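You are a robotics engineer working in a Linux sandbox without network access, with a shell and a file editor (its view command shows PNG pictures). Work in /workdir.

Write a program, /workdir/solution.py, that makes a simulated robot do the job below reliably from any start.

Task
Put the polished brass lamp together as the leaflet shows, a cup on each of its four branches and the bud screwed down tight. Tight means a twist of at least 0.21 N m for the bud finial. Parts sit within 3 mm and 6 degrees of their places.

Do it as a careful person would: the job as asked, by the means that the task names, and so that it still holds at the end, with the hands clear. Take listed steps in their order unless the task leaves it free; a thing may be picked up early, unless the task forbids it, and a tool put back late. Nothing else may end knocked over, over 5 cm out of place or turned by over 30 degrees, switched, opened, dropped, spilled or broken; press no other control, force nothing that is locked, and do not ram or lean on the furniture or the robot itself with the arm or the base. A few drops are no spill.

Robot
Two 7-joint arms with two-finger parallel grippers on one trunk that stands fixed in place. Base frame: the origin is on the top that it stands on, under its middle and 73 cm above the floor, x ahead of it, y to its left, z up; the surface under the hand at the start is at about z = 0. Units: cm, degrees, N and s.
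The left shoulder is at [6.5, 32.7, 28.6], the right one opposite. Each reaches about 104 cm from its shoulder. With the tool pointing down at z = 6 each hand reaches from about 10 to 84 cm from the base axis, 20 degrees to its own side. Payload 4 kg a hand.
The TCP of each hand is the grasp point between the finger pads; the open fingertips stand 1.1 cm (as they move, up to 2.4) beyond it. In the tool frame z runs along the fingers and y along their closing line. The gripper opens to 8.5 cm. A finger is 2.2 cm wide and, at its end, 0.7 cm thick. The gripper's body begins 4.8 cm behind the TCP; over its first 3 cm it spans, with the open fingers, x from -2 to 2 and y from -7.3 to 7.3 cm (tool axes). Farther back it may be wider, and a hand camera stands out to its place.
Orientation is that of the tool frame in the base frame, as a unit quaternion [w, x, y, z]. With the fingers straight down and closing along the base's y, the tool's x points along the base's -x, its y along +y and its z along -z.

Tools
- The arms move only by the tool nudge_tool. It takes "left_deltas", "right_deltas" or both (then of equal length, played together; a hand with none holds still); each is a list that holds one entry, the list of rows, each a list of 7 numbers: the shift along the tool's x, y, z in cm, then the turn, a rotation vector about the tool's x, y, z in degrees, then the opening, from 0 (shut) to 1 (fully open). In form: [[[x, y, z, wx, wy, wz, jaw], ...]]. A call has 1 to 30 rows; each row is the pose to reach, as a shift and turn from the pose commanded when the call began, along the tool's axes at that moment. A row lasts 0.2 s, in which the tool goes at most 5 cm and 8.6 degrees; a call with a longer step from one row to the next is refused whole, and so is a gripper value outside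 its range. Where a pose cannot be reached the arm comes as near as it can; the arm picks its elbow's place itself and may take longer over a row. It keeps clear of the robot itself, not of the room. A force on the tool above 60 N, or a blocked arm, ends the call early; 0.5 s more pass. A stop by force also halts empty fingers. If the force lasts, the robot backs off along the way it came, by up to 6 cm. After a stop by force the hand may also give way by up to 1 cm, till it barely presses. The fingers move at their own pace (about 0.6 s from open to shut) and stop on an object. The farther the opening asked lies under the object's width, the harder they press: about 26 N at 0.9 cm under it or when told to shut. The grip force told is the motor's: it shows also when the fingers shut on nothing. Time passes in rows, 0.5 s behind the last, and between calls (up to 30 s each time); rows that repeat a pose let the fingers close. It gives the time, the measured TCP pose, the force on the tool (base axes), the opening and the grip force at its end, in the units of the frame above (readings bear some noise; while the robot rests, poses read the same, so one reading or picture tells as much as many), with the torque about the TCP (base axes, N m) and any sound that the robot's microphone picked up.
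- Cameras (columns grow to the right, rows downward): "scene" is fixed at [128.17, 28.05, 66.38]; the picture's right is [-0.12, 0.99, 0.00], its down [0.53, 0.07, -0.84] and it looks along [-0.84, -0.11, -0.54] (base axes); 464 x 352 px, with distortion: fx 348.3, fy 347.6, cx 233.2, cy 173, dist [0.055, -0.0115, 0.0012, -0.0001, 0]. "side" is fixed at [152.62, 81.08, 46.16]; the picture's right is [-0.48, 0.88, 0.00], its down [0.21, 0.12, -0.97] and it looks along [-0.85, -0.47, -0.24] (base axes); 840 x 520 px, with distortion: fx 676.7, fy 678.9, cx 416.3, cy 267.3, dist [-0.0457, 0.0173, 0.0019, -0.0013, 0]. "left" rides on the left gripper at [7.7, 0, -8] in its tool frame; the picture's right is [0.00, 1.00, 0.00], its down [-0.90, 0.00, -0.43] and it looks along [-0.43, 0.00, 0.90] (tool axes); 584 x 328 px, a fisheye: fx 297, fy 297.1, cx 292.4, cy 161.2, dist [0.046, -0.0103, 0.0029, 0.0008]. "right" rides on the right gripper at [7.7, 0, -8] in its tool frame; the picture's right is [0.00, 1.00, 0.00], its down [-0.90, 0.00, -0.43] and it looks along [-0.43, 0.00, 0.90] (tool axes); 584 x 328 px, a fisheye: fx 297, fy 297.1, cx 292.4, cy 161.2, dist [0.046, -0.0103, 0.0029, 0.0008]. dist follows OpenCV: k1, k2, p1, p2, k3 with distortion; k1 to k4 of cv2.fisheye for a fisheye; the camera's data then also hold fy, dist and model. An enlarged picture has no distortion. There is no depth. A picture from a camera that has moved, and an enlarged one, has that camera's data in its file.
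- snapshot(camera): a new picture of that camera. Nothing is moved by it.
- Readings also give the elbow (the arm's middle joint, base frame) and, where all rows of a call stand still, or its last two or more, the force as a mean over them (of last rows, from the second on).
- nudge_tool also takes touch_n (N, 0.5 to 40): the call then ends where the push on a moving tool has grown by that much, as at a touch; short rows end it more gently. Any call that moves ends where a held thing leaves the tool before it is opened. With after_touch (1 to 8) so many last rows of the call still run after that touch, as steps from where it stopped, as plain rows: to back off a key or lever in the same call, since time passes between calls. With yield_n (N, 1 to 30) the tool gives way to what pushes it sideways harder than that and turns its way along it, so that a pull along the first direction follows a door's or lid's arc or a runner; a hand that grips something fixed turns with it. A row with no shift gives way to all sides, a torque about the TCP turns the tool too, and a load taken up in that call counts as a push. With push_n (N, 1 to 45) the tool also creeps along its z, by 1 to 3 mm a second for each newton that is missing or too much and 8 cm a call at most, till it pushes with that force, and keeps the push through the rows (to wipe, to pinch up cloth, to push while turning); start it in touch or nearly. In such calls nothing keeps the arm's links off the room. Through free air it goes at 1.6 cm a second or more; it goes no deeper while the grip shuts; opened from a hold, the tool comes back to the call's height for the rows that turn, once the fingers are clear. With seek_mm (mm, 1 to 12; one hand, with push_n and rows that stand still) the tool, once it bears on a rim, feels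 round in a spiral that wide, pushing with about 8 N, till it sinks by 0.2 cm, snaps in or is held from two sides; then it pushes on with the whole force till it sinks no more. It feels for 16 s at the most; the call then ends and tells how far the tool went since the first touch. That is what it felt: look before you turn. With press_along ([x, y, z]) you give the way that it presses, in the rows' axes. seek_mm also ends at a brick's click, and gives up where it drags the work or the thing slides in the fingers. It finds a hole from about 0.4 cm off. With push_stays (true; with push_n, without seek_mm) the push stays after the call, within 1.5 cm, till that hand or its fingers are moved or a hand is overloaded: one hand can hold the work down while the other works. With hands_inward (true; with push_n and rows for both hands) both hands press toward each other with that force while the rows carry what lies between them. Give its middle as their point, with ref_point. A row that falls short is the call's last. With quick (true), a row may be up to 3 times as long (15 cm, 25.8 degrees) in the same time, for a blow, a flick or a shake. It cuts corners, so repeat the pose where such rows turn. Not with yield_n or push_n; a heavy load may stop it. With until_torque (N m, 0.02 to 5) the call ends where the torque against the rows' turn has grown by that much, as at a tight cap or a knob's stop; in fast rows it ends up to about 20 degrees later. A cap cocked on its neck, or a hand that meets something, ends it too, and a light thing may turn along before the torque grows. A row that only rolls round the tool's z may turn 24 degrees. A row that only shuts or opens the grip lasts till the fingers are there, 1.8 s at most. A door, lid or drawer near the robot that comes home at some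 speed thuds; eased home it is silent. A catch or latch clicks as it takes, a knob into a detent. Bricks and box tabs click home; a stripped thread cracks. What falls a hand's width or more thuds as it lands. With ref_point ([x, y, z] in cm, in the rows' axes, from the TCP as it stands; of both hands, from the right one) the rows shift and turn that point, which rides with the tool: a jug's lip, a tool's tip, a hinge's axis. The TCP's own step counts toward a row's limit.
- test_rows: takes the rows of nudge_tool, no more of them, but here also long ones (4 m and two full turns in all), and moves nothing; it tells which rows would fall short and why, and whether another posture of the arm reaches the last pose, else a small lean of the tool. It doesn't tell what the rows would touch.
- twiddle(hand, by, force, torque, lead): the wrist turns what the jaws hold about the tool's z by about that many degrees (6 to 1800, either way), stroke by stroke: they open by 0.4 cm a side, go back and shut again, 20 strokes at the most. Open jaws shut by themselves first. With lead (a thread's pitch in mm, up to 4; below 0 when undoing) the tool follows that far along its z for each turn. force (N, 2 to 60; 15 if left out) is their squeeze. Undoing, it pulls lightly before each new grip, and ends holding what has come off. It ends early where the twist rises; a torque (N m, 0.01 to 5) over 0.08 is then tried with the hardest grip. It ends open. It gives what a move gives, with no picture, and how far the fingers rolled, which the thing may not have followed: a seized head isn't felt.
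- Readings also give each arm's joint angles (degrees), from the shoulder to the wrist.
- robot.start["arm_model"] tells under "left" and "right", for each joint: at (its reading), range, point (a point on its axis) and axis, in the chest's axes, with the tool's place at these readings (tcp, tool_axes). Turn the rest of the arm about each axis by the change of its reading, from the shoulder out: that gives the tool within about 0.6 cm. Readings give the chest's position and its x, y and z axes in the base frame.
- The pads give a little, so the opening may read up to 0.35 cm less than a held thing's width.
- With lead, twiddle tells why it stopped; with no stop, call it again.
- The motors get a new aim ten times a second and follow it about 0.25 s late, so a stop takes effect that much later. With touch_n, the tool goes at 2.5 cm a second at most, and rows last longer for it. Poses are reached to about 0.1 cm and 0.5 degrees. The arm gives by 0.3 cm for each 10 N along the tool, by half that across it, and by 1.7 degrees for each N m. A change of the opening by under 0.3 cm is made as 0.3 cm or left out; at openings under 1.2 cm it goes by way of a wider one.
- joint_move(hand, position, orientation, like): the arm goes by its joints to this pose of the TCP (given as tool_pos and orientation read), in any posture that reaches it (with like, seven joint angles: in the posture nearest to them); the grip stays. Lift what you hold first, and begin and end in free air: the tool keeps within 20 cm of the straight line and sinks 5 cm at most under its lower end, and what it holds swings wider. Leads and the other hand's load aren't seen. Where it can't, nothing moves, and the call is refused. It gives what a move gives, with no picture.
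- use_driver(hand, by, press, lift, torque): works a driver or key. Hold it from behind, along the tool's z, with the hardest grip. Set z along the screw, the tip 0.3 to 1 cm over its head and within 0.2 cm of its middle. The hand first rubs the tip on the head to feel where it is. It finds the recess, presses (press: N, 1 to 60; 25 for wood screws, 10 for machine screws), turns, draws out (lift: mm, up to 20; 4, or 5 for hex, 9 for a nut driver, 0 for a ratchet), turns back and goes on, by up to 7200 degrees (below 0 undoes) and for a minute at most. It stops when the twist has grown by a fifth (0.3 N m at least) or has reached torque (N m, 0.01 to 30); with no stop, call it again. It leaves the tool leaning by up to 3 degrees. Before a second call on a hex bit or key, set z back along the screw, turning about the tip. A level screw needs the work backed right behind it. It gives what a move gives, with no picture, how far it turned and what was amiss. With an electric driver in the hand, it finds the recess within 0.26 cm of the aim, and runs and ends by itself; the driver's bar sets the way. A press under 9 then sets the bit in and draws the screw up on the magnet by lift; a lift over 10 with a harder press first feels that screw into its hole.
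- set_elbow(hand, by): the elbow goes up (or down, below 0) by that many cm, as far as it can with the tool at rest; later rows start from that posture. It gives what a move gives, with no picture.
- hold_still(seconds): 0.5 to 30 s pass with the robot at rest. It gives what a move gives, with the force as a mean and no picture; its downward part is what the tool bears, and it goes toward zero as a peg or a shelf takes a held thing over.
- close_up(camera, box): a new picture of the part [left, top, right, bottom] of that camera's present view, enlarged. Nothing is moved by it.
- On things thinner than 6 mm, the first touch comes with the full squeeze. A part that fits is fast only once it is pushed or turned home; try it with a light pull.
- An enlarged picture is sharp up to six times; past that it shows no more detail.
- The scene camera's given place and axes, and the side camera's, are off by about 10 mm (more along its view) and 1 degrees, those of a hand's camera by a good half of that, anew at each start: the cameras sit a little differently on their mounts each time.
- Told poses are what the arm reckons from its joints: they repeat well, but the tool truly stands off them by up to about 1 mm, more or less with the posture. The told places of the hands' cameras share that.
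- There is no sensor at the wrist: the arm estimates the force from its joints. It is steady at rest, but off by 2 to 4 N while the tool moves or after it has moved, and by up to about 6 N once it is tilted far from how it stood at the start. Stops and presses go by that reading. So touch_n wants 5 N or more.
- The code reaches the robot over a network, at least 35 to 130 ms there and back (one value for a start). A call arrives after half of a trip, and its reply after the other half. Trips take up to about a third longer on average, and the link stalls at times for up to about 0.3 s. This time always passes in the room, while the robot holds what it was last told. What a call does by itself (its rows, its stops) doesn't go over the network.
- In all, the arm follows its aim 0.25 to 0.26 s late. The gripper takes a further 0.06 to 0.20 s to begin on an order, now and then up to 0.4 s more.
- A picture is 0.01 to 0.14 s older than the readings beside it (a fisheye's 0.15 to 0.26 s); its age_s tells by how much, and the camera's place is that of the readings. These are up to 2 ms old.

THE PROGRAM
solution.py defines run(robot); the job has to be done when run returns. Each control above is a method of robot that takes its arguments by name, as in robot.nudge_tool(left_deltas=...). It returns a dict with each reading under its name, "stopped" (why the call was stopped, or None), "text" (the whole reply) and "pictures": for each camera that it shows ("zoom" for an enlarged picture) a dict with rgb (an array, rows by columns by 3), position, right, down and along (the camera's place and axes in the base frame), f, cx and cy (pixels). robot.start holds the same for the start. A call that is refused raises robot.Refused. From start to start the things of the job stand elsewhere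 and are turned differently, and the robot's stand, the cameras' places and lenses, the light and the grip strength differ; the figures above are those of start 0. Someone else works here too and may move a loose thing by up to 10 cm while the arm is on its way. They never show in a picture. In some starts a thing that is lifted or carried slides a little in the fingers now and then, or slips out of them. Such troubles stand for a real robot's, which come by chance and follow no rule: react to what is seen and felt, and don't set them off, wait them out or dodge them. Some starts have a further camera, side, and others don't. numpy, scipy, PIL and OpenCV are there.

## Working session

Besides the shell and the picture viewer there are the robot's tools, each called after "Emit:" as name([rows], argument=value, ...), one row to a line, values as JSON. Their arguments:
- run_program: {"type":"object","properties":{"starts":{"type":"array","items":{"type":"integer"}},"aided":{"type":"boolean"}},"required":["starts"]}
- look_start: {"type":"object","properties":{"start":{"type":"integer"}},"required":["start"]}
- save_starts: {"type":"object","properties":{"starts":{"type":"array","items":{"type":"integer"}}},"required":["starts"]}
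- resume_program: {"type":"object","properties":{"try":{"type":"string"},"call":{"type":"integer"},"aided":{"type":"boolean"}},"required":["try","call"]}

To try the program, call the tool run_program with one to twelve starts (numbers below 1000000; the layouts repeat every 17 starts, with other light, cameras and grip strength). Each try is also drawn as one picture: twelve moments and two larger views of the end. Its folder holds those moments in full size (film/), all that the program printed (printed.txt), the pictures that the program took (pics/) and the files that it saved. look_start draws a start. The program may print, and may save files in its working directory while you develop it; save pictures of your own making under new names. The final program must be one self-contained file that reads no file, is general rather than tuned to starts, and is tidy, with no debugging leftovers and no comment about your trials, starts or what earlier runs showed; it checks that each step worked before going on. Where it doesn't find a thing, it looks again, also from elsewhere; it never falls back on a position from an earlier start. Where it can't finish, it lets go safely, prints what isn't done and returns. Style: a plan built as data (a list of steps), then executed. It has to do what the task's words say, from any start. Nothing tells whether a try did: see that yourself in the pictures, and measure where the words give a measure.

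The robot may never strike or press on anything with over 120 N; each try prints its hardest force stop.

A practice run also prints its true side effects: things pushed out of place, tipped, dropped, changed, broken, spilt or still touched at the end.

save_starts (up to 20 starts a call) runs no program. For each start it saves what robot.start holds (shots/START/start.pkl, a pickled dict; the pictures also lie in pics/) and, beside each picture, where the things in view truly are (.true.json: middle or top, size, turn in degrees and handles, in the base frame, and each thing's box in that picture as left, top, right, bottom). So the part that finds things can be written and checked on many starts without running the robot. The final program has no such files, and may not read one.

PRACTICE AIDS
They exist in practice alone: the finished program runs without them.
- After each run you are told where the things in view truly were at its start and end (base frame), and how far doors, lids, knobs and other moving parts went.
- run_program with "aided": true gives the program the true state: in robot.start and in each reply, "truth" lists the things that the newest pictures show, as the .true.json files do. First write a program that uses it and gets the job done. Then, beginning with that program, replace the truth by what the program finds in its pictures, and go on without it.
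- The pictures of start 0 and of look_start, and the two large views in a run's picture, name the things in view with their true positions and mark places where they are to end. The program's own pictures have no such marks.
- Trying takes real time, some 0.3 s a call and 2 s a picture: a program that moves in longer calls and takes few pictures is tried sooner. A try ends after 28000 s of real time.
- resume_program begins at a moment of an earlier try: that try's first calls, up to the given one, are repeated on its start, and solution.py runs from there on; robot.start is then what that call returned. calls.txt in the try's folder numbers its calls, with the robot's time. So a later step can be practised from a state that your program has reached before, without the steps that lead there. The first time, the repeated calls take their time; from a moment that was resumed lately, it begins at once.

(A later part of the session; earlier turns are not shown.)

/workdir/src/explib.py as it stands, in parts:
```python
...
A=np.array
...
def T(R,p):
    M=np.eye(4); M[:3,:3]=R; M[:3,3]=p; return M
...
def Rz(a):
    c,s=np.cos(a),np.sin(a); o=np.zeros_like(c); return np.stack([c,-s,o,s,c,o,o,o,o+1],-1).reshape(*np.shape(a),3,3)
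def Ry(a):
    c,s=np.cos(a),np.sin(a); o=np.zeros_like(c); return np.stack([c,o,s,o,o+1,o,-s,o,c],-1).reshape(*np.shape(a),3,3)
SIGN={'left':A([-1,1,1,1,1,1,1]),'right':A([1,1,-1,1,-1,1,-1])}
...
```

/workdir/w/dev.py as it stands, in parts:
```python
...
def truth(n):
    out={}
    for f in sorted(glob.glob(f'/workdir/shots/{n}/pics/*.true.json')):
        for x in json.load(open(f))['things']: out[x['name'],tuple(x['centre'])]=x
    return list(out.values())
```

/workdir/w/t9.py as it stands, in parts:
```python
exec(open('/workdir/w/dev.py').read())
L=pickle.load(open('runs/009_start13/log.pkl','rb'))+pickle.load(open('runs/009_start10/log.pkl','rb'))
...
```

```bash
cd /workdir; cat src/d_vision.py; cat w/dev.py; cat src/explib.py; cat w/e5.py
```

```text
# --------------------------------------------------------------------------------------------------- seeing

def ramp(x, zero, one):
    return np.clip((x - zero) / (one - zero), 0, 1)


def tints(rgb):
    """Brightness, and the logarithms of green over red and of blue over green."""
    logs = np.log(cv2.GaussianBlur(rgb.astype(np.float32), (0, 0), 0.8) + 6)
    return np.exp(logs[..., 0]) - 6, logs[..., 1] - logs[..., 0], logs[..., 2] - logs[..., 1]


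def brassy(rgb):
    """How much each pixel looks like brass: poor in blue, or a glint, or mirroring the red board."""
    red, green, blue = tints(rgb)
    glint = ramp(red, 238, 250) * ramp(green, -0.1, -0.05)
    mirror = ramp(green, -0.65, -0.85) * ramp(blue, -0.2, -0.35)
    return np.maximum(ramp(blue, -0.48, -0.66), np.maximum(glint, mirror))


class View:
    """An undistorted picture. The camera's pose is the told one times the correction of its mount."""

    def __init__(self, picture, mount, fingers):
        axes = Rotation.from_matrix(np.column_stack([picture[k] for k in ("right", "down", "along")])).as_matrix()
        self.told, self.mount, self.fingers = frame(axes, picture["position"]), mount, fingers
        self.rgb, self.f = picture["rgb"], picture["f"]
        self.centre = np.array([picture["cx"], picture["cy"]]) - 0.5
        self.size = np.array(self.rgb.shape[1::-1])
        logs = np.log(self.rgb.astype(np.float32) + 16)
        layers = [(logs.mean(2) - 2.7) * 88, (logs[..., 1] - logs[..., 0] + 2) * 88,
                  (logs[..., 2] - logs[..., 1] + 2.3) * 88, brassy(self.rgb) * 255]
        self.levels = [cv2.GaussianBlur(np.clip(np.dstack(layers), 0, 255).astype(np.uint8), (0, 0), 0.8)]
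        for _ in range(3):
            self.levels.append(cv2.pyrDown(self.levels[-1]))

    @property
    def pose(self):
        return self.told @ self.mount

    def project(self, points):
        """Pixels of points that are given in the camera's frame."""
        return points[..., :2] / np.maximum(points[..., 2:], 1e-3) * self.f + self.centre

    def pixels(self, points):
        return self.project(apply(inverse(self.pose), points))

    def holds(self, pixels, border=0):
        return np.all((pixels >= border) & (pixels <= self.size - 1 - border), axis=-1)

    def sample(self, pixels, level=0):
        return cv2.remap(self.levels[level], (pixels / 2 ** level).astype(np.float32), None, cv2.INTER_LINEAR,
                         borderMode=cv2.BORDER_REPLICATE).astype(np.float32)


class Probe:
    """Short lines across a shape's expected edges in one view, and the picture's edges along them."""

    def __init__(self, view, shape, relative, reach, screens=()):
        eye = inverse(relative)[:3, 3]
        points, tangents, out, rim = shape.edges(eye)
        at = view.project(apply(relative, points))
        keep = view.holds(at, 4)
        for other, pose in [*screens, view.fingers]:
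            there = inverse(pose) @ relative
            keep[keep] = ~other.hides(apply(there, points[keep] + 0.1 * out[keep]), apply(there, eye), 0.05)
        keep &= abs(np.sum(tangents * unit(eye - points), axis=1)) < 0.95
        self.view, self.points, self.count = view, points[keep], int(keep.sum())
        if not self.count:
            return
        at, rim = at[keep], rim[keep, None]
        along = unit(view.project(apply(relative, self.points + 0.02 * tangents[keep])) - at)
        self.across = along[:, ::-1] * (1, -1)
        outward = view.project(apply(relative, self.points + 0.02 * out[keep])) - at
        self.across *= np.where(np.sum(outward * self.across, axis=1) < 0, -1, 1)[:, None]
        self.at, self.pixel = at, np.median(apply(relative, self.points)[:, 2]) / view.f
        level = int(np.clip(np.log2(max(reach / 12, 0.022) / self.pixel + 1e-9) + 0.3, 0, 3))
        self.grain = self.pixel * 2 ** level
        half = int(reach / self.grain) + 4
        steps = np.arange(-half, half + 1.0)
        lines = at[:, None] + steps[:, None] * self.across[:, None] * 2 ** level
        left, middle, right = (view.sample(lines + s * along[:, None] * 2 ** level, level) for s in (-1.5, 0, 1.5))
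        colour = (left + middle + right) / 3
        slope = np.linalg.norm(colour[:, 2:, :3] - colour[:, :-2, :3], axis=2)
        askew = np.linalg.norm(left[:, 1:-1, :3] - right[:, 1:-1, :3], axis=2)
        before, here, after = slope[:, 1:-3], slope[:, 2:-2], slope[:, 3:-1]
        peak = (here > before) & (here >= after)
        bend = np.where(peak, before - 2 * here + after, -1)
        self.offsets = (steps[3:-3] + 0.5 * peak * (before - after) / bend) * self.grain
        strength = np.maximum(here - askew[:, 2:-2], 0) ** 2
        inside, outside = colour[:, 1:-5, 3] / 255, colour[:, 5:-1, 3] / 255
        fitting = np.where(rim, np.clip(0.6 + 0.6 * (inside - outside), 0.05, 1), 0.7)
        self.weights = peak * strength / (strength + 8 ** 2) * fitting

    def moved(self, relative):
        """How far each edge point goes along its line when the shape takes this pose."""
        return np.sum((self.view.project(apply(relative, self.points)) - self.at) * self.across, axis=1) * self.pixel

    def match(self, moved, spread):
        """For each line the likely place of its edge, and how well the picture bears it out."""
        likely = self.weights * np.exp(-0.5 * ((self.offsets - moved[:, None]) / max(spread, 0.8 * self.grain)) ** 2)
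        sharp = likely ** 2
        return np.sum(sharp * self.offsets, axis=1) / (sharp.sum(1) + 1e-12), likely.max(1)


def adjust(sights, leeway, reaches):
    """Fit unknowns x, about 0 within the leeway, so that the edges of shapes meet those in pictures.

    sights(x) lists (view, shape, its pose in the camera's frame, things that may hide it). Gives x and the
    mean support of the edges, from 0 to 1.
    """
    leeway = np.asarray(leeway, float)
    x, support = np.zeros(len(leeway)), 0.0
    for reach in reaches:
        probes = [Probe(view, shape, relative, reach, screens) for view, shape, relative, screens in sights(x)]
        used = [k for k, probe in enumerate(probes) if probe.count]
        if sum(probe.count for probe in probes) < 12:
            return x, 0.0
        varied = [sights(x + 1e-3 * e) for e in np.eye(len(x))]
        slopes = [np.column_stack([probes[k].moved(v[k][2]) / 1e-3 for v in varied]) for k in used]
        step = np.zeros(len(x))
        for spread in reach * np.array([0.6, 0.45, 0.33, 0.25, 0.2, 0.2]):
            normal, pull, supports = np.diag(leeway ** -2), -x * leeway ** -2, []
            for k, slope in zip(used, slopes):
                place, trust = probes[k].match(slope @ step, spread)
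                weight = trust / (trust + 0.25) / (3 * max(spread, probes[k].grain)) ** 2
                normal, pull = normal + (slope.T * weight) @ slope, pull + slope.T @ (weight * place)
                supports.append(trust)
            step = np.linalg.solve(normal, pull)
        x, support = x + step, np.concatenate(supports).mean()
    return x, support


COARSE, NEAR, FINE = (0.6, 0.45, 0.3, 0.2, 0.12), (0.3, 0.2, 0.12), (0.15, 0.1)
LOOSE = (1, 1, 1, 20, 20, 20)


def fit(views, shape, pose, leeway=LOOSE, reaches=COARSE, screens=()):
    """The pose near this one at which the shape suits the views best, and the support for it."""
    middle = pose @ shift(shape.middle)
    backs = [inverse(view.pose) for view in views]
    hiding = [[(other, back @ place) for other, place in screens] for back in backs]

    def sights(x):
        place = middle @ twist(x) @ shift(-shape.middle)
        return [(view, shape, back @ place, hide) for view, back, hide in zip(views, backs, hiding)]

    x, support = adjust(sights, leeway, reaches)
    return middle @ twist(x) @ shift(-shape.middle), support


import sys, pickle, time, glob, json, os
os.chdir('/workdir')
_src=''.join(open(f).read() for f in sorted(glob.glob('/workdir/src/[a-z]_*.py')))
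open('/workdir/w/_all.py','w').write(_src); exec(compile(_src,'/workdir/w/_all.py','exec'))
np.set_printoptions(suppress=True,linewidth=200,precision=3)
def mkview(p,mount):
    told=frame(Rotation.from_matrix(np.column_stack([p[k] for k in ('right','down','along')])).as_matrix(),p['position'])
    v=View(p,mount,(fingers(round(p['w'],1)),inverse(told@mount)@p['T'])); v.p=p; return v
def draw(view,items,scale=1,crop=None,im=None):
    if im is None: im=view.rgb[:,:,::-1].copy()
    box=(0,0,*view.size)
    if crop:
        sh,pose=items[0]; c=view.pixels(apply(pose,sh.middle)); r=crop*view.f/apply(inverse(view.pose)@pose,sh.middle)[2]; box=(c[0]-r,c[1]-r,2*r,2*r)
    k=scale/box[2] if scale>10 else scale
    M=np.array([[k,0,-box[0]*k],[0,k,-box[1]*k]],float); im=cv2.warpAffine(im,M,(int(round(box[2]*k)),int(round(box[3]*k))),flags=cv2.INTER_CUBIC)
    for sh,pose in items:
        pr=Probe(view,sh,inverse(view.pose)@pose,.12)
        if not pr.count: continue
        pl,tr=pr.match(np.zeros(pr.count),.03)
        for a,t in zip(pr.at,tr): cv2.circle(im,tuple(np.int32((a-box[:2])*k*16)),14,(0,255,0) if t>.2 else (255,0,255),-1,cv2.LINE_AA,4)
    return im
def tile(ims,cols,name='w/m.png'):
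    h=max(i.shape[0] for i in ims); w=max(i.shape[1] for i in ims)
    ims=[cv2.copyMakeBorder(i,0,h-i.shape[0],0,w-i.shape[1],0) for i in ims]; ims+=[ims[0]*0]*(-len(ims)%cols)
    cv2.imwrite(name,np.vstack([np.hstack(ims[k:k+cols]) for k in range(0,len(ims),cols)]))
def calib(views,things,mount,rounds=((1.5,1,.6),COARSE)):
    # things: [(shape,pose,leeway)]
    for reaches in rounds:
        def sights(x):
            m=mount@twist(x[:6]); return [(v,s,inverse(v.told@m)@p@twist(x[6+6*k:12+6*k]),()) for k,(s,p,l) in enumerate(things) for v in views if v.holds(v.pixels(apply(p,s.middle)),-100)]
        x,sup=adjust(sights,[1,1,1,1.5,1.5,1.5]+[a for t in things for a in t[2]],reaches)
        mount[:]=mount@twist(x[:6]); things=[(s,p@twist(x[6+6*k:12+6*k]),l) for k,(s,p,l) in enumerate(things)]
    return things,sup
def reshape(sightings,piece,reach=.2):
    # least-squares shifts of a piece's corners; sightings: (view,shape,pose)
    O=piece.profile if isinstance(piece,Lathe) else piece.section; n=len(O.corners); rows=[];rhs=[];ws=[]
    for v,sh,pose in sightings:
        rel=inverse(v.pose)@pose; pr=Probe(v,sh,rel,reach)
        if not pr.count: continue
        pl,tr=pr.match(np.zeros(pr.count),reach*.4); P=apply(piece.back,pr.points)
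        if isinstance(piece,Lathe): q=np.c_[np.hypot(P[:,0],P[:,1]),P[:,2]]; e1=unit(P*[1,1,0]); ok=np.ones(len(P),bool)
        else: q=P[:,[0,2]]; e1=P*0+X; ok=abs(P[:,1])<piece.half+1e-6
        s=np.clip(np.einsum('nkj,kj->nk',q[:,None]-O.corners,O.sides)/np.maximum((O.sides**2).sum(1),1e-9),0,1); d=np.linalg.norm(q[:,None]-O.corners-s[...,None]*O.sides,axis=2)
        k=d.argmin(1); s=s[np.arange(len(k)),k]; ok&=d.min(1)<1e-3
        def J(e): return np.sum((v.project(apply(rel,pr.points+1e-3*e@piece.pose[:3,:3].T))-pr.at)*pr.across,1)*pr.pixel/1e-3
        j1,j2,j3=J(e1),J(P*0+Z),J(np.sign(P[:,1:2])*Y)
        for i in np.flatnonzero(ok):
            r=np.zeros(2*n+1); r[2*k[i]:2*k[i]+2]+=(1-s[i])*np.array([j1[i],j2[i]]); k2=(k[i]+1)%n; r[2*k2:2*k2+2]+=s[i]*np.array([j1[i],j2[i]])
            if isinstance(piece,Prism): r[-1]=j3[i]
            rows.append(r); rhs.append(pl[i]); ws.append(tr[i]/(tr[i]+.25))
    Jm,b,w=map(np.array,(rows,rhs,ws)); x=np.zeros(2*n+1)
    for it in range(15):
        ww=w/(1+((Jm@x-b)/.025)**2); N=(Jm.T*ww)@Jm; x=np.linalg.solve(N+np.eye(2*n+1)*.5,Jm.T@(ww*b))
    for c,d,m in zip(O.corners,x[:-1].reshape(-1,2),np.diag(N)[:-1].reshape(-1,2)): print('  ',c,'->',(c+d).round(3),m.round())
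    if isinstance(piece,Prism): print('   thickness',2*(piece.half+x[-1]))
    return O.corners+x[:-1].reshape(-1,2)
FLAT=(1,1,.01,.05,.05,.01)

def truth(n):
    out={}
    for f in sorted(glob.glob(f'/workdir/shots/{n}/pics/*.true.json')):
        for x in json.load(open(f))['things']: out[x['name'],tuple(x['centre'])]=x
    return list(out.values())
import numpy as np, time, os, sys, pickle
from scipy.spatial.transform import Rotation as Rot
A=np.array
def unit(v): v=A(v,float); return v/np.linalg.norm(v)
def T(R,p):
    M=np.eye(4); M[:3,:3]=R; M[:3,3]=p; return M
def rv(v): return Rot.from_rotvec(np.radians(v)).as_matrix()
def down(yaw,tilt=0):
    # yaw: heading of the camera side (tool x); tilt>0: fingers point toward the heading
    R=A([[1,0,0],[0,-1,0],[0,0,-1.]])
    return rv([0,0,yaw])@R@rv([0,tilt,0])
CAM=T(A([[0,1,0],[-.9033,0,-.429],[-.429,0,.9033]]).T,[7.7,0,-8])
class H:
    def __init__(s,robot,side):
        s.r=robot; s.side=side; s.jaw=1; s.upd(robot.start)
    def upd(s,r):
        q=r[s.side+'_orientation']; s.T=T(Rot.from_quat([*q[1:],q[0]]).as_matrix(),r[s.side+'_tool_pos']); s.last=r; s.q=A(r[s.side+'_joint angles'])
    def rows(s,G,jaw=None,step=4.5,ang=8):
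        D=np.linalg.inv(s.T)@G; w=np.degrees(Rot.from_matrix(D[:3,:3]).as_rotvec())
        n=int(max(1,np.ceil(np.linalg.norm(D[:3,3])/step),np.ceil(np.linalg.norm(w)/ang)))
        return [[*(D[:3,3]*k/n),*(w*k/n),s.jaw if jaw is None else jaw] for k in range(1,n+1)]
    def go(s,G,jaw=None,step=4.5,ang=8,hold=1,**kw):
        if jaw is not None: s.jaw=jaw
        while True:
            rows=s.rows(G,None,step,ang); more=len(rows)>28; rows=rows[:28]
            if not more: rows+=[rows[-1]]*hold
            r=s.r.nudge_tool(**{s.side+'_deltas':[[[float(x) for x in w] for w in rows]]},**kw); s.upd(r)
            if r['stopped'] or not more: break
        D=np.linalg.inv(G)@s.T
        print(s.side,'at',s.T[:3,3],'err',D[:3,3].round(2),np.degrees(Rot.from_matrix(D[:3,:3]).as_rotvec()).round(2),'q',s.q,'F',r[s.side+'_wrist_force'],'w',r[s.side+'_grip_width'],r['stopped'] or '')
        return r
    def view(s,target,yaw,pitch,dist):
        # camera looks at target; pitch = angle of the view from straight down, toward -heading
        R=down(yaw,25.4-pitch); C=T(R,[0,0,0])@CAM
        return T(R,A(target)-dist*C[:3,2]-C[:3,3])
    def zoom(s,target,size):
        c=s.r.start['pictures'][s.side]; C=s.T@CAM; p=C[:3,:3].T@(A(target)-C[:3,3])
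        r=np.hypot(*p[:2]); th=np.arctan2(r,p[2]); k=c['dist']; td=th*(1+k[0]*th**2+k[1]*th**4+k[2]*th**6+k[3]*th**8)
        u=c['cx']+c['f']*td*p[0]/max(r,1e-9); v=c['cy']+c['f']*td*p[1]/max(r,1e-9); h=size/2/np.linalg.norm(p)*c['f']
        return s.r.close_up(camera=s.side,box=[int(max(0,u-h)),int(max(0,v-h)),int(min(584,u+h)),int(min(328,v+h))])
def Rz(a):
    c,s=np.cos(a),np.sin(a); o=np.zeros_like(c); return np.stack([c,-s,o,s,c,o,o,o,o+1],-1).reshape(*np.shape(a),3,3)
def Ry(a):
    c,s=np.cos(a),np.sin(a); o=np.zeros_like(c); return np.stack([c,o,s,o,o+1,o,-s,o,c],-1).reshape(*np.shape(a),3,3)
SIGN={'left':A([-1,1,1,1,1,1,1]),'right':A([1,1,-1,1,-1,1,-1])}
def ik(side,G):
    S=A([6,33 if side=='left' else -33,28.6]); W=G[:3,3]-30.95*G[:3,2]; d=np.linalg.norm(W-S); n=(W-S)/d; L1,L2=42.07,31.43
    a=(L1**2-L2**2+d*d)/2/d
    if a>=L1: return []
    h=np.sqrt(L1**2-a*a); u=unit(A([0,0,1])-n[2]*n); v=np.cross(n,u); out=[]
    for psi in (0,15,-15,30,-30,50,-50,70,-70):
        E=S+a*n+h*(np.cos(np.radians(psi))*u+np.sin(np.radians(psi))*v)
        z1=unit(E-S); z2=unit(W-E); y=unit(np.cross(z1,z2)); R3=np.column_stack([np.cross(y,z1),y,z1]); q4=np.arccos(z1@z2)
        Rw=(R3@Ry(q4)).T@G[:3,:3]@np.diag([-1,-1,1])
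        def zyz(R,f): return [np.arctan2(f*R[1,2],f*R[0,2]),f*np.arccos(np.clip(R[2,2],-1,1)),np.arctan2(f*R[2,1],-f*R[2,0])]
        for f in (1,-1):
            for g in (1,-1):
                q=np.degrees([*zyz(R3,f),q4,*zyz(Rw,g)])*SIGN[side]
                m=min((A([175,126,175,145,175,117,175])-abs(q)))
                if m>0: out.append((abs(psi)/30+max(0,25-m)/5+abs(q[2])/200+abs(q[4])/200,q))
    return [q for c,q in sorted(out,key=lambda x:x[0])]
def jump(s,G):
    qs=ik(s.side,G); q=Rot.from_matrix(G[:3,:3]).as_quat()
    try: r=s.r.joint_move(hand=s.side,position=[float(x) for x in G[:3,3]],orientation=[float(x) for x in (q[3],*q[:3])],like=[float(x) for x in qs[0]])
    except Exception as e: print('refused',G[:3,3],qs[:1],repr(e)); return None
    s.upd(r); D=np.linalg.inv(G)@s.T
    print(s.side,'jump',s.T[:3,3],'err',D[:3,3].round(2),np.degrees(Rot.from_matrix(D[:3,:3]).as_rotvec()).round(2),'q',s.q,'like',qs[0].round(),r['clock'],r['stopped'] or '')
    return r
H.jump=jump
np.set_printoptions(suppress=True,linewidth=200,precision=3)
LOG=[]
def keep(h,r,tag):
    p=list(r['pictures'].values())[0]; LOG.append(dict(p,tag=tag,side=h.side if h else None,T=h.T.copy() if h else None,q=h.q.copy() if h else None,w=h.last[h.side+'_grip_width'] if h else None))
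def save(): pickle.dump(LOG,open('log.pkl','wb'))
def lookfrom(target,along,dist,up=(0,0,1)):
    z=unit(along); y=-unit(A(up)-z*(z@A(up))); C=T(np.column_stack([np.cross(y,z),y,z]),A(target)-dist*z)
    return C@np.linalg.inv(CAM)
def shift(G,v): G=G.copy(); G[:3,3]+=v; return G
def run(robot):
    R=H(robot,'right'); L=H(robot,'left'); t=time.time(); print('t0',t)
    tr={}
    for x in robot.start['truth']: tr.setdefault(x['name'],[]).append(A(x['centre']))
    F=tr['lamp foot'][0]
    def z(h,p,s,tag):
        try: keep(h,h.zoom(p,s),tag)
        except Exception as e: print(tag,e)
    def tiles(h,tag):
        for v in (0,128):
            for u in (22,122,222,322): keep(h,robot.close_up(camera=h.side,box=[u,v,u+240,v+200]),tag)
    for h in (R,L): h.go(shift(h.T,[0,0,42-h.T[2,3]]))
    print(R.last['text'])
    for h,s in ((L,1),(R,-1)):
        o=R if h is L else L
        o.jump(T(down(-s*70),[22,-s*58,45]))
        for cam,tg in (((52,28,55),(60,30,0)),((32,32,55),(24,32,0)),((30,14,55),(-4,14,0))):
            cam=A(cam)*[1,s,1]; tg=A(tg)*[1,s,1]
            if h.jump(lookfrom(tg,tg-cam,np.linalg.norm(tg-cam),(1,0,0))): tiles(h,'station'); z(h,F,26,'foot'); keep(h,robot.snapshot(camera=h.side),'wide')
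        for cam in ((25,s*18,38),(0,s*20,42),(-12,s*14,45)):
            cam=A(cam); tg=A([0,0,10.])
            if h.jump(lookfrom(tg,tg-cam,np.linalg.norm(tg-cam),(0,0,-1))): z(h,tg,34,'post'); keep(h,robot.snapshot(camera=h.side),'wide')
    R.jump(T(down(-20),[40,-15,38]))
    for d in ([0,0,0],[.05,0,0],[.05,0,0],[.05,0,0],[.05,0,0],[-.2,0,0],[0,.1,0],[0,.1,0],[0,-.2,0],[0,0,3],[0,0,-3],[3,0,0],[-3,0,0],[0,0,0]):
        r=robot.nudge_tool(right_deltas=[[[*d,0,0,0,1]]*2]); R.upd(r); c=robot.close_up(camera='right',box=[0,0,100,50])['pictures']['zoom']
        print(d,r['right_tool_pos'],r['right_orientation'],c['position'],c['along'].tolist(),c['right'].tolist(),r['right_wrist_force'],r['clock'])
    save(); print('t1',time.time(),time.time()-t)
```

View /workdir/start0/pics/000_side.png

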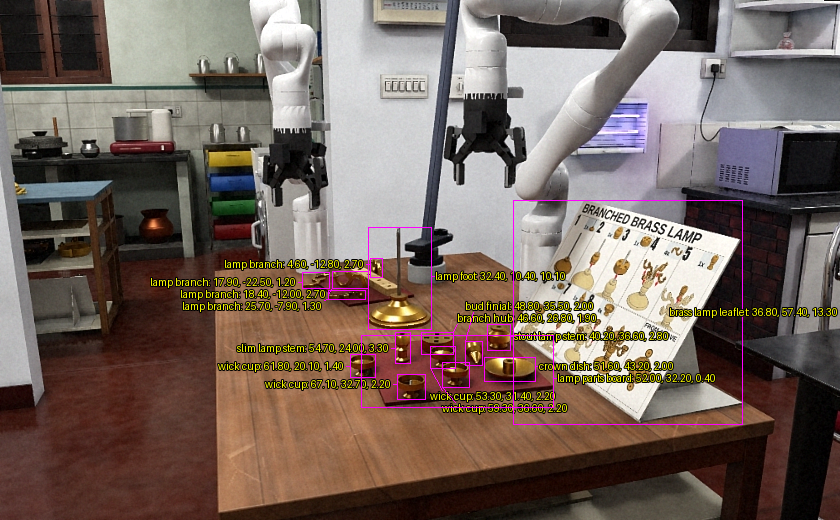

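View /workdir/w/sides0.png

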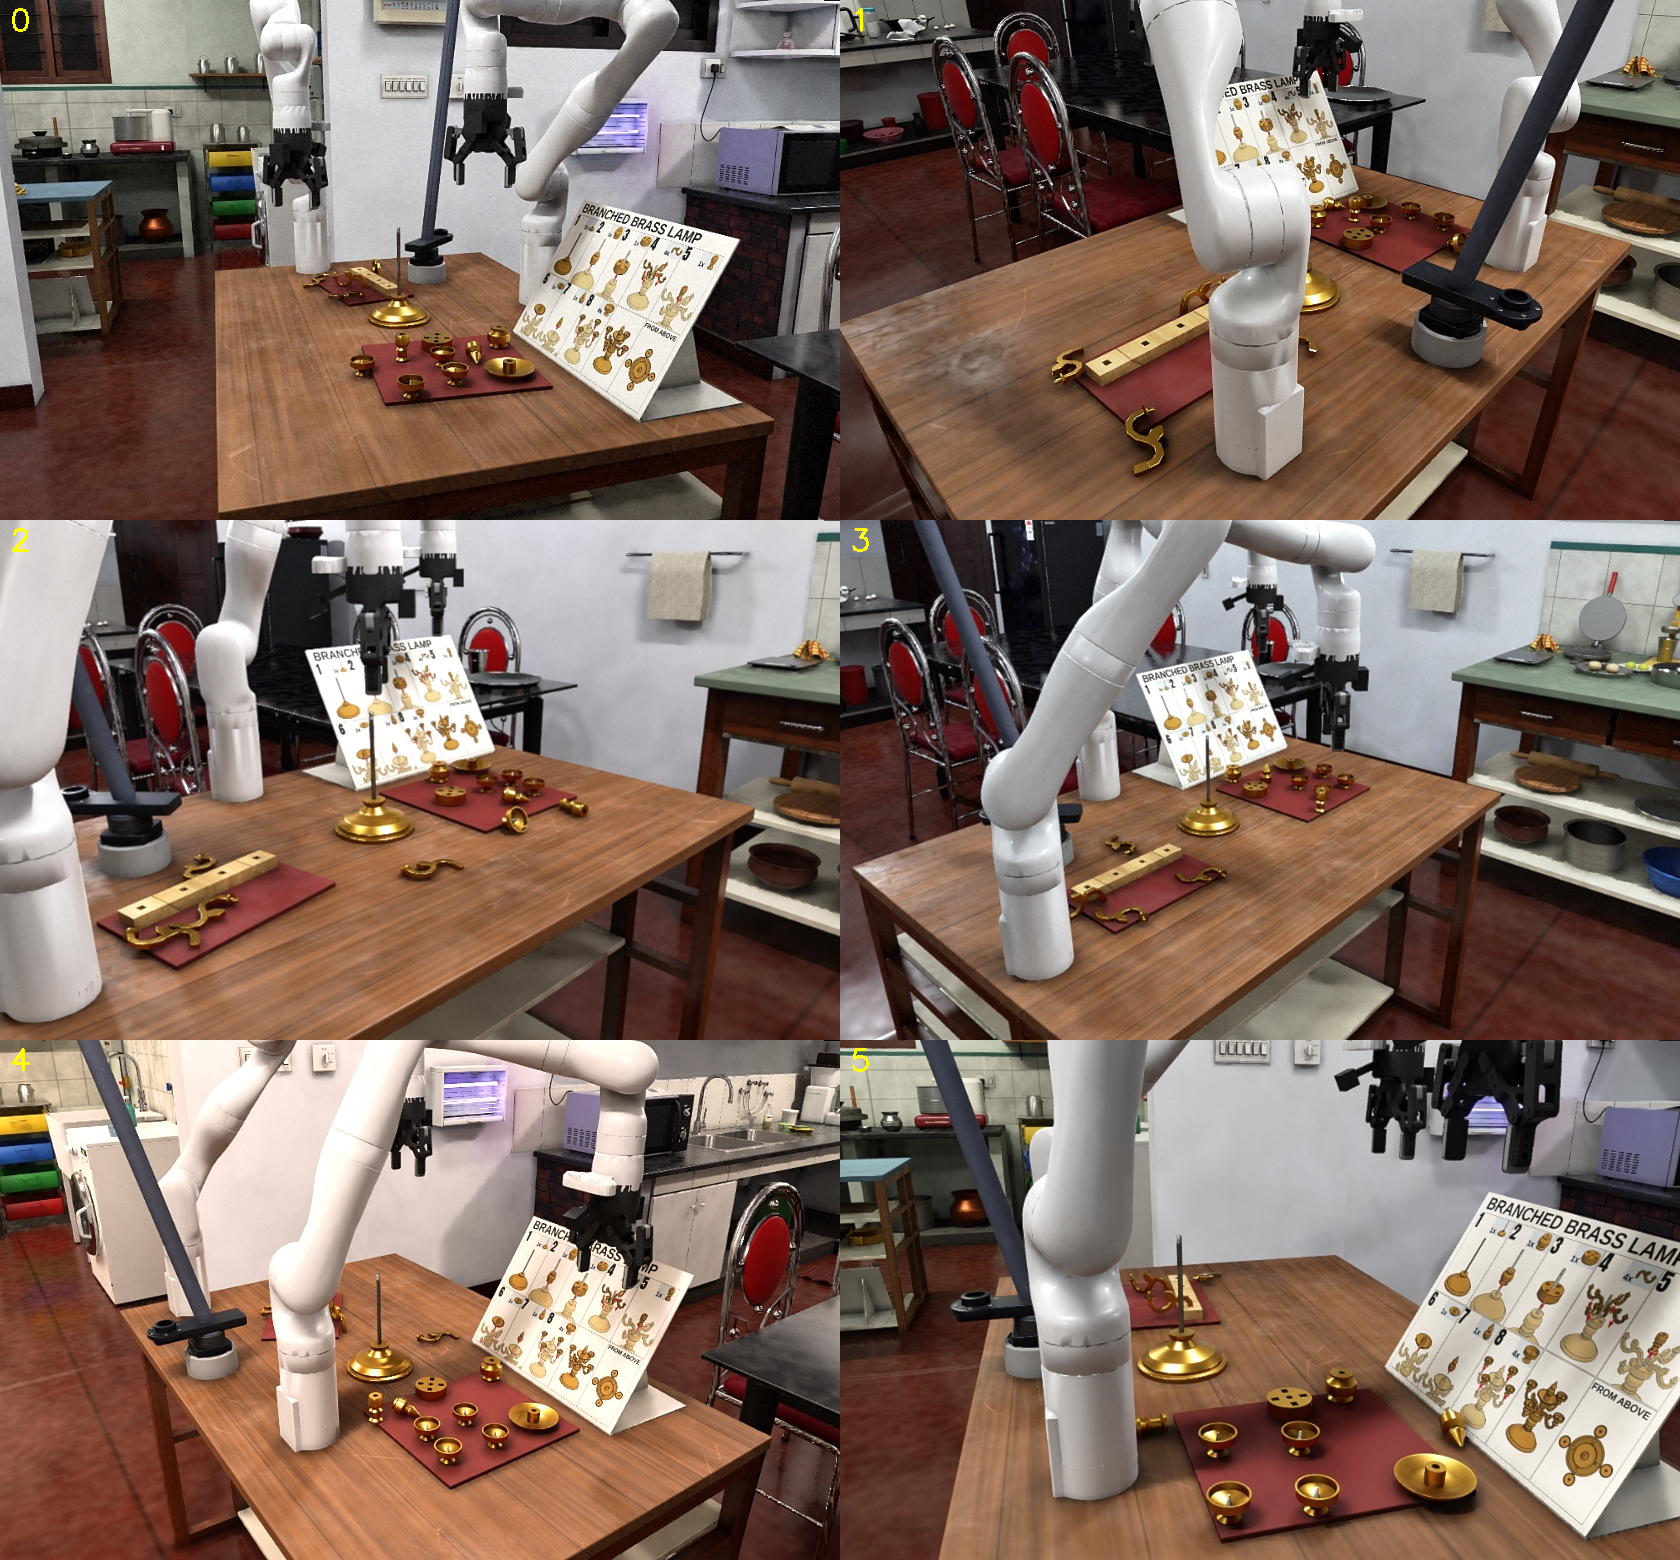

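```bash
cd /workdir; cat > w/t10.py <<'E'
exec(open('/workdir/w/dev.py').read())
for n in range(17):
    print('---',n)
    print('; '.join(f"{x['name'].replace('lamp ','')} {np.round(x['centre']).astype(int).tolist()}" for x in truth(n)))
print(truth(5)[3])
E
python w/t10.py
```

```text
--- 0
foot [32, 10, 10]; stout stem [40, 37, 3]; branch hub [47, 27, 2]; slim stem [55, 24, 3]; crown dish [52, 43, 2]; branch [5, -13, 3]; branch [18, -22, 1]; branch [18, -12, 3]; branch [26, -8, 1]; wick cup [53, 31, 2]; wick cup [59, 37, 2]; wick cup [62, 20, 1]; wick cup [67, 33, 2]; bud finial [49, 36, 2]; parts board [52, 32, 0]; brass leaflet [37, 57, 13]
--- 1
foot [25, 4, 10]; stout stem [40, -18, 3]; branch hub [29, -17, 2]; slim stem [36, -26, 3]; crown dish [39, -34, 2]; branch [15, 42, 1]; branch [33, 41, 1]; branch [17, 16, 1]; branch [33, 18, 3]; wick cup [29, -25, 2]; wick cup [29, -36, 2]; wick cup [14, -29, 2]; wick cup [21, -35, 2]; bud finial [43, -28, 2]; brass leaflet [58, -22, 13]; parts board [30, -27, 0]
--- 2
foot [35, 15, 10]; stout stem [45, 40, 3]; branch hub [48, 27, 2]; slim stem [70, 24, 1]; crown dish [52, 48, 2]; branch [14, -24, 2]; branch [45, -2, 1]; branch [11, -3, 1]; branch [17, -17, 2]; wick cup [55, 33, 2]; wick cup [60, 37, 2]; wick cup [58, 15, 2]; wick cup [63, 32, 2]; bud finial [60, 26, 2]; brass leaflet [37, 57, 13]; parts board [53, 32, 0]
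--- 3
foot [32, 14, 10]; stout stem [38, 37, 3]; branch hub [43, 28, 2]; slim stem [57, 18, 3]; crown dish [54, 46, 2]; branch [10, -20, 2]; branch [17, -22, 1]; branch [14, 4, 1]; branch [30, -10, 1]; wick cup [54, 32, 2]; wick cup [61, 39, 2]; wick cup [59, 25, 2]; wick cup [65, 32, 2]; bud finial [46, 36, 3]; brass leaflet [34, 56, 13]; parts board [53, 32, 0]
--- 4
foot [28, -19, 10]; stout stem [43, -36, 3]; branch hub [30, -34, 2]; slim stem [17, -36, 3]; crown dish [39, -52, 2]; branch [22, 8, 2]; branch [31, 4, 2]; branch [22, 20, 1]; branch [46, -15, 1]; wick cup [29, -46, 2]; wick cup [29, -54, 2]; wick cup [21, -46, 2]; wick cup [20, -52, 2]; bud finial [22, -38, 2]; brass leaflet [59, -42, 13]; parts board [30, -45, 0]
--- 5
foot [21, -6, 10]; stout stem [39, -24, 3]; branch hub [31, -26, 2]; slim stem [13, -25, 1]; crown dish [40, -46, 2]; branch [21, 29, 3]; branch [34, 37, 1]; branch [12, 13, 1]; branch [22, 14, 3]; wick cup [29, -36, 2]; wick cup [27, -46, 2]; wick cup [20, -33, 2]; wick cup [18, -45, 2]; bud finial [49, -37, 1]; brass leaflet [60, -36, 13]; parts board [30, -35, 0]
--- 6
foot [20, 5, 10]; stout stem [42, -19, 3]; branch hub [28, -17, 2]; slim stem [18, -17, 3]; crown dish [37, -36, 2]; branch [34, 37, 2]; branch [22, 35, 2]; branch [18, 24, 2]; branch [27, 45, 1]; wick cup [28, -27, 2]; wick cup [28, -35, 2]; wick cup [20, -27, 2]; wick cup [21, -35, 2]; bud finial [37, -24, 3]; brass leaflet [57, -25, 13]; parts board [30, -26, 0]
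--- 7
foot [17, -1, 10]; stout stem [16, -14, 2]; branch hub [32, -16, 2]; slim stem [23, -15, 3]; crown dish [41, -36, 2]; branch [16, 35, 2]; branch [18, 19, 2]; branch [33, 18, 2]; branch [20, 51, 1]; wick cup [31, -27, 2]; wick cup [28, -33, 2]; wick cup [18, -24, 2]; wick cup [17, -34, 2]; bud finial [42, -24, 2]; brass leaflet [59, -26, 13]
--- 8
foot [33, -20, 10]; stout stem [40, -36, 3]; branch hub [31, -36, 2]; slim stem [24, -37, 3]; crown dish [42, -54, 2]; branch [16, 22, 1]; branch [32, 17, 2]; branch [16, 10, 2]; branch [21, 1, 3]; wick cup [29, -43, 2]; wick cup [29, -57, 2]; wick cup [19, -50, 2]; wick cup [14, -34, 2]; bud finial [43, -41, 2]; brass leaflet [60, -50, 13]; parts board [30, -45, 0]
--- 9
foot [24, 0, 10]; stout stem [43, -15, 3]; branch hub [34, -17, 2]; slim stem [23, -21, 3]; crown dish [43, -36, 2]; branch [16, 25, 1]; branch [18, 37, 1]; branch [33, 16, 1]; branch [29, 41, 3]; wick cup [15, -23, 2]; wick cup [29, -34, 2]; wick cup [15, -14, 1]; wick cup [14, -31, 2]; bud finial [44, -21, 2]; brass leaflet [60, -26, 13]; parts board [31, -26, 0]
--- 10
foot [32, -18, 10]; stout stem [40, -36, 3]; branch hub [31, -36, 2]; slim stem [40, -42, 3]; crown dish [43, -56, 2]; branch [16, 21, 1]; branch [18, 16, 1]; branch [27, 9, 3]; branch [28, 2, 3]; wick cup [29, -46, 2]; wick cup [29, -54, 2]; wick cup [14, -34, 2]; wick cup [22, -46, 2]; bud finial [41, -48, 2]; parts board [30, -45, 0]; brass leaflet [60, -46, 13]
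--- 11
foot [19, 3, 10]; stout stem [44, -16, 3]; branch hub [29, -16, 2]; slim stem [14, -37, 1]; crown dish [41, -35, 2]; branch [19, 28, 1]; branch [20, 42, 2]; branch [21, 36, 3]; branch [36, 41, 1]; wick cup [31, -28, 2]; wick cup [24, -36, 2]; wick cup [14, -19, 2]; wick cup [22, -27, 2]; bud finial [38, -23, 3]; parts board [30, -25, 0]; brass leaflet [60, -23, 13]
--- 12
foot [34, 10, 10]; stout stem [37, 36, 3]; branch hub [46, 26, 2]; slim stem [68, 21, 1]; crown dish [53, 46, 2]; branch [6, -9, 1]; branch [17, -22, 2]; branch [41, -15, 1]; branch [17, 1, 1]; wick cup [58, 30, 2]; wick cup [61, 36, 2]; wick cup [61, 18, 2]; wick cup [72, 29, 2]; bud finial [44, 40, 2]; parts board [53, 32, 0]; brass leaflet [38, 58, 13]
--- 13
foot [37, 6, 10]; stout stem [34, 33, 3]; branch hub [40, 28, 2]; slim stem [44, 23, 3]; crown dish [45, 48, 2]; branch [-12, -7, 1]; branch [3, -22, 1]; branch [26, -4, 1]; branch [13, 3, 1]; wick cup [48, 33, 2]; wick cup [54, 38, 2]; wick cup [50, 24, 2]; wick cup [61, 25, 2]; bud finial [38, 39, 2]; parts board [46, 34, 0]; brass leaflet [30, 57, 13]
--- 14
foot [25, 13, 10]; stout stem [34, 37, 3]; branch hub [39, 29, 2]; slim stem [43, 24, 3]; crown dish [49, 43, 2]; branch [-1, -16, 2]; branch [19, -13, 1]; branch [3, -20, 2]; branch [20, -9, 2]; wick cup [46, 32, 2]; wick cup [55, 35, 2]; wick cup [49, 25, 2]; wick cup [59, 25, 2]; bud finial [42, 40, 2]; brass leaflet [28, 56, 13]; parts board [47, 33, 0]
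--- 15
foot [20, 4, 10]; stout stem [42, -19, 3]; branch hub [26, -17, 2]; slim stem [22, -28, 3]; crown dish [41, -35, 2]; branch [22, 42, 1]; branch [34, 41, 2]; branch [33, 22, 2]; branch [18, 22, 2]; wick cup [29, -26, 2]; wick cup [27, -36, 2]; wick cup [15, -19, 2]; wick cup [14, -31, 2]; bud finial [45, -24, 2]; brass leaflet [60, -32, 13]; parts board [31, -26, 0]
--- 16
foot [18, -6, 10]; stout stem [41, -30, 3]; branch hub [31, -25, 2]; slim stem [18, -28, 3]; crown dish [39, -41, 2]; branch [16, 25, 1]; branch [31, 31, 3]; branch [32, 21, 2]; branch [44, 1, 1]; wick cup [29, -34, 2]; wick cup [29, -42, 2]; wick cup [19, -36, 2]; wick cup [18, -45, 2]; bud finial [34, -32, 2]; brass leaflet [61, -38, 13]; parts board [30, -34, 0]
{'name': 'slim lamp stem', 'centre': [12.6, -25.2, 1.2], 'size': [2.6, 2.6, 5.0], 'yaw': -85.0, 'tilt': 88, 'foot_top_z': [-0.6, 2.9], 'box': [295, 373, 328, 398]}
```

```bash
cd /workdir; cat > w/t11.py <<'E'
exec(open('/workdir/src/explib.py').read())
np.set_printoptions(suppress=True,linewidth=200,precision=2)
s=pickle.load(open('/workdir/shots/5/start.pkl','rb'))
print(s.keys()); print(s['arm_model'])
def fk(side,q):
    q=np.radians(q*SIGN[side]); S=A([6,33 if side=='left' else -33,28.6])
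    R=Rz(q[0])@Ry(q[1])@Rz(q[2]); E=S+42.07*R[:,2]; R=R@Ry(q[3]); W=E+31.43*R[:,2]; R=R@Rz(q[4])@Ry(q[5])@Rz(q[6])
    return T(R@np.diag([-1,-1,1]),W+30.95*R[:,2])
L=pickle.load(open('/workdir/runs/009_start10/log.pkl','rb'))
last=None
for p in L:
    if last is not None and np.allclose(last,p['q']): continue
    last=p['q']; D=np.linalg.inv(p['T'])@fk(p['side'],p['q']); print(p['side'],p['q'],D[:3,3],np.degrees(Rot.from_matrix(D[:3,:3]).as_rotvec()))
print({k:(v if k!='rgb' else v.shape) for k,v in s['pictures']['left'].items()})
E
python w/t11.py; cat runs/009_start10/printed.txt | head -40
```

```text
dict_keys(['stopped', 'text', 'clock', 'left_tool_pos', 'left_orientation', 'left_wrist_force', 'left_wrist_torque', 'left_grip_width', 'left_grasp_force', 'left_joint angles', 'left_elbow', 'right_tool_pos', 'right_orientation', 'right_wrist_force', 'right_wrist_torque', 'right_grip_width', 'right_grasp_force', 'right_joint angles', 'right_elbow', 'chest position', 'chest axes', 'pictures', 'arm_model'])
{'left': {'at': [39.64, 46.59, 3.76, 33.65, -2.76, 99.84, 142.48], 'range': [[-175.0, 175.0], [-126.0, 126.0], [-175.0, 175.0], [2.0, 145.0], [-175.0, 175.0], [-117.0, 117.0], [-175.0, 175.0]], 'point': [[6.0, 33.0, -12.83], [6.34, 33.41, 0.0], [18.52, 24.15, 14.46], [29.9, 13.9, 28.89], [45.81, 0.88, 32.41], [54.08, -5.49, 34.21], [54.06, -5.5, 17.47]], 'axis': [[0.0, 0.0, -1.0], [0.638, 0.7701, 0.0], [0.5594, -0.4635, 0.6872], [0.6019, 0.7972, 0.0477], [0.7815, -0.6002, 0.1704], [0.6091, 0.7931, 0.0003], [-0.0002, 0.0005, -1.0]], 'slides': [False, False, False, False, False, False, False], 'tcp': [54.06, -5.49, 3.26], 'tool_axes': [[-1.0, 0.0001, 0.0002], [0.0001, 1.0, 0.0005], [-0.0002, 0.0005, -1.0]]}, 'right': {'at': [10.12, 9.38, 41.05, 88.88, -6.28, 84.06, -149.12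], 'range': [[-175.0, 175.0], [-126.0, 126.0], [-175.0, 175.0], [2.0, 145.0], [-175.0, 175.0], [-117.0, 117.0], [-175.0, 175.0]], 'point': [[6.0, -33.0, -12.83], [6.09, -33.53, 0.0], [9.58, -33.55, 20.76], [13.28, -32.41, 41.45], [31.33, -42.6, 39.22], [40.36, -48.04, 38.12], [40.38, -48.0, 21.38]], 'axis': [[0.0, 0.0, 1.0], [-0.1757, 0.9844, 0.0], [-0.1604, -0.0286, -0.9866], [0.5054, 0.8562, -0.107], [-0.8508, 0.5152, 0.1036], [0.5181, 0.8553, 0.0018], [-0.0008, -0.0016, 1.0]], 'slides': [False, False, False, False, False, False, False], 'tcp': [40.39, -47.97, 7.17], 'tool_axes': [[-1.0, 0.0057, -0.0008], [0.0057, 1.0, 0.0016], [0.0008, 0.0016, -1.0]]}}
left [ 11.1  -5.5  -0.3  96.7   9.6  56.3 -13.8] [ 0.02 -0.08  0.02] [-0.08 -0.04 -0.01]
left [  4.5 -26.2   0.1 100.9   1.4  88.   -4.4] [-0.02 -0.12 -0.02] [ 0.01 -0.01  0.07]
left [ 43.8  -4.7  -1.   79.6  -4.9 109.6 -46.3] [ 0.17 -0.09 -0.05] [-0.01  0.11 -0.04]
left [ 36.2  -7.8   1.3 112.6 -20.7  83.4 -66.9] [ 0.09 -0.07 -0.08] [-0.09  0.02 -0.02]
left [138.1 -19.2  19.  113.3   9.7  79.1 148.9] [0.22 0.33 0.09] [ 0.   -0.01  0.02]
left [118.3  -5.   -0.7  99.2   2.1  85.  110.3] [-0.12  0.06  0.05] [-0.03  0.11  0.03]
right [  6.6  -5.3  -4.5  96.5   9.3  56.3 -13.6] [0.14 0.09 0.05] [-0.03  0.06 -0.04]
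right [  4.4 -26.    0.1 100.7   1.4  88.2  -4.4] [ 0.05  0.18 -0.02] [-0.05 -0.1   0.02]
right [ 42.5  -4.9  -2.2  79.8  -4.7 109.4 -46.2] [ 0.13  0.13 -0.04] [-0.04 -0.01  0.12]
right [ 34.8  -7.8   0.5 112.9 -21.2  83.3 -66.1] [ 0.09  0.01 -0.06] [ 0.09  0.05 -0.04]
right [137.2 -19.1  18.6 113.2   9.4  79.2 149.4] [ 0.23 -0.36  0.1 ] [-0.03 -0.05  0.05]
right [117.7  -5.1  -1.3  99.2   2.2  84.9 110.2] [-0.15 -0.06  0.  ] [ 0.1  -0.01  0.06]
{'position': array([46.38, -5.5 , 39.81]), 'right': array([0., 1., 0.]), 'down': array([ 0.9 , -0.  ,  0.43]), 'along': array([ 0.43,  0.  , -0.9 ]), 'f': 297.0, 'cx': 292.4, 'cy': 161.2, 'fy': 297.1, 'dist': array([ 0.05, -0.01,  0.  ,  0.  ]), 'model': 'fisheye', 'age_s': 0.161, 'rgb': (328, 584, 3)}
t0 1798481847.2209618
right at [ 36.59 -55.7   42.04] err [ 0.06 -0.   -0.04] [-0.   -0.11 -0.  ] q [ -18.4    9.1   22.9   76.2   -3.6   95.3 -139.3] F [-1.3, -0.9, 1.5] w 8.52 
left at [54.2  -2.72 39.66] err [0.07 0.07 2.34] [ 0.34 -0.23  0.  ] q [ 36.3  49.9  -0.9  11.9   0.6 118.  143.5] F [1.9, -0.4, -1.2] w 8.52 
clock: 1.6
left_tool_pos: [54.27, -2.79, 28.34]
left_orientation: [0.0, 0.0, 1.0, 0.0]
left_wrist_force: [0.2, -0.1, -0.1]
left_wrist_torque: [-0.01, 0.04, 0.01]
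left_grip_width: 8.52
left_grasp_force: 0.1
left_joint angles: [33.0, 43.4, -8.9, 46.9, 6.1, 90.0, 140.4]
left_elbow: [30.51, 17.71, 59.2]
right_tool_pos: [36.59, -55.7, 42.04]
right_orientation: [0.001, 0.001, 1.0, 0.0]
right_wrist_force: [-1.3, -0.9, 1.5]
right_wrist_torque: [0.12, -0.15, 0.01]
right_grip_width: 8.52
right_grasp_force: 0.1
right_joint angles: [-18.4, 9.1, 22.9, 76.2, -3.6, 95.3, -139.3]
right_elbow: [12.4, -35.69, 70.1]
right joints allow a turn about the tool's z of: [40.0, -320.0]
chest position: [-0.0, 0.01, 28.57]
chest axes: [[1.0, 0.0, 0.0], [0.0, 1.0, 0.0], [0.0, 0.0, 1.0]]
right jump [ 22.02 -58.02  44.96] err [ 0.03 -0.01  0.04] [ 0.19 -0.13  0.21] q [-54.   -1.7   3.7  82.   -0.1  99.9 -12.6] like [-57.  -2.   0.  82.   0. 100. -13.] 10.5 
left jump [49.98 28.42 44.08] err [-0.04 -0.02 -0.03] [ 0.08  0.04 -0.01] q [ 11.1  -5.5  -0.3  96.7   9.6  56.3 -13.8] like [ 12.  -5.  -0.  97.  10.  56. -14.] 19.2 
left jump [26.96 32.04 45.09] err [-0.04 -0.04 -0.01] [ 0.03  0.23 -0.23] q [  4.5 -26.2   0.1 100.9   1.4  88.   -4.4] like [  5. -26.  -0. 101.   1.  88.  -5.] 23.2 
left jump [21.4  13.9  47.93] err [-0.07  0.1  -0.03] [ 0.   -0.22  0.  ] q [ 43.8  -4.7  -1.   79.6  -4.9 109.6 -46.3] like [ 45.  -5.  -0.  80.  -5. 109. -47.] 27.7 
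left jump [16.77 12.09 33.53] err [ 0.03 -0.01 -0.02] [ 0.2   0.23 -0.12] q [ 36.2  -7.8   1.3 112.6 -20.7  83.4 -66.9] like [ 35.  -8.  -0. 113. -21.  83. -66.] 31.6 
left jump [ 0.01 11.42 34.95] err [-0.01  0.01 -0.01] [ 0.   -0.21  0.  ] q [138.1 -19.2  19.  113.3   9.7  79.1 148.9] like [142. -19.  21. 113.  10.  80. 147.] 43.5 
left jump [-6.77  7.92 37.33] err [ 0.01  0.01 -0.  ] [ 0.03 -0.03  0.04] q [118.3  -5.   -0.7  99.2   2.1  85.  110.3] like [119.  -5.   0.  99.   2.  85. 110.] 46.5 
left jump [21.99 57.97 44.95] err [-0.03  0.    0.05] [-0.07  0.09 -0.05] q [-49.9  -2.1   7.4  82.4   0.2  99.6 -12.8] like [-57.  -2.   0.  82.   0. 100. -13.] 55.7 
right jump [ 49.99 -28.39  44.05] err [-0.05 -0.01  0.  ] [-0.22 -0.07  0.08] q [  6.6  -5.3  -4.5  96.5   9.3  56.3 -13.6] like [ 12.  -5.  -0.  97.  10.  56. -14.] 59.4 
right jump [ 26.93 -32.01  45.1 ] err [-0.06  0.01 -0.03] [-0.03  0.12  0.23] q [  4.4 -26.    0.1 100.7   1.4  88.2  -4.4] like [  5. -26.  -0. 101.   1.  88.  -5.] 63.4 
right jump [ 21.49 -13.96  47.9 ] err [ 0.02 -0.04 -0.01] [0.   0.25 0.  ] q [ 42.5  -4.9  -2.2  79.8  -4.7 109.4 -46.2] like [ 45.  -5.  -0.  80.  -5. 109. -47.] 68.0 
right jump [ 16.72 -12.11  33.48] err [0.02 0.06 0.04] [ 0.02 -0.21  0.11] q [ 34.8  -7.8   0.5 112.9 -21.2  83.3 -66.1] like [ 35.  -8.  -0. 113. -21.  83. -66.] 71.8 
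right jump [  0.03 -11.43  35.  ] err [-0.01 -0.03 -0.06] [ 0.   -0.05  0.  ] q [137.2 -19.1  18.6 113.2   9.4  79.2 149.4] like [142. -19.  21. 113.  10.  80. 147.] 83.7 
right jump [-6.77 -7.88 37.33] err [-0.03  0.01 -0.  ] [-0.24 -0.13 -0.03] q [117.7  -5.1  -1.3  99.2   2.2  84.9 110.2] like [119.  -5.   0.  99.   2.  85. 110.] 86.8 
refused [ 40. -15.  38.] [array([ 27.897,   9.662,  -0.   ,  82.386,   0.   ,  87.952, -47.897])] Refused('it found no way there; nothing moved')
[0, 0, 0] [-6.75, -7.89, 37.34] [0.019, -0.419, 0.908, 0.011] [-12.   -13.97  45.02] [0.3038, 0.3579, -0.8829] [-0.7599, 0.6501, 0.0021] [-1.2, -0.3, 0.8] 88.3
[0.05, 0, 0] [-6.84, -7.97, 37.32] [0.019, -0.419, 0.908, 0.011] [-12.09 -14.04  45.03] [0.3037, 0.3583, -0.8828] [-0.7601, 0.6498, 0.0023] [-1.0, -0.6, 0.9] 89.5
```

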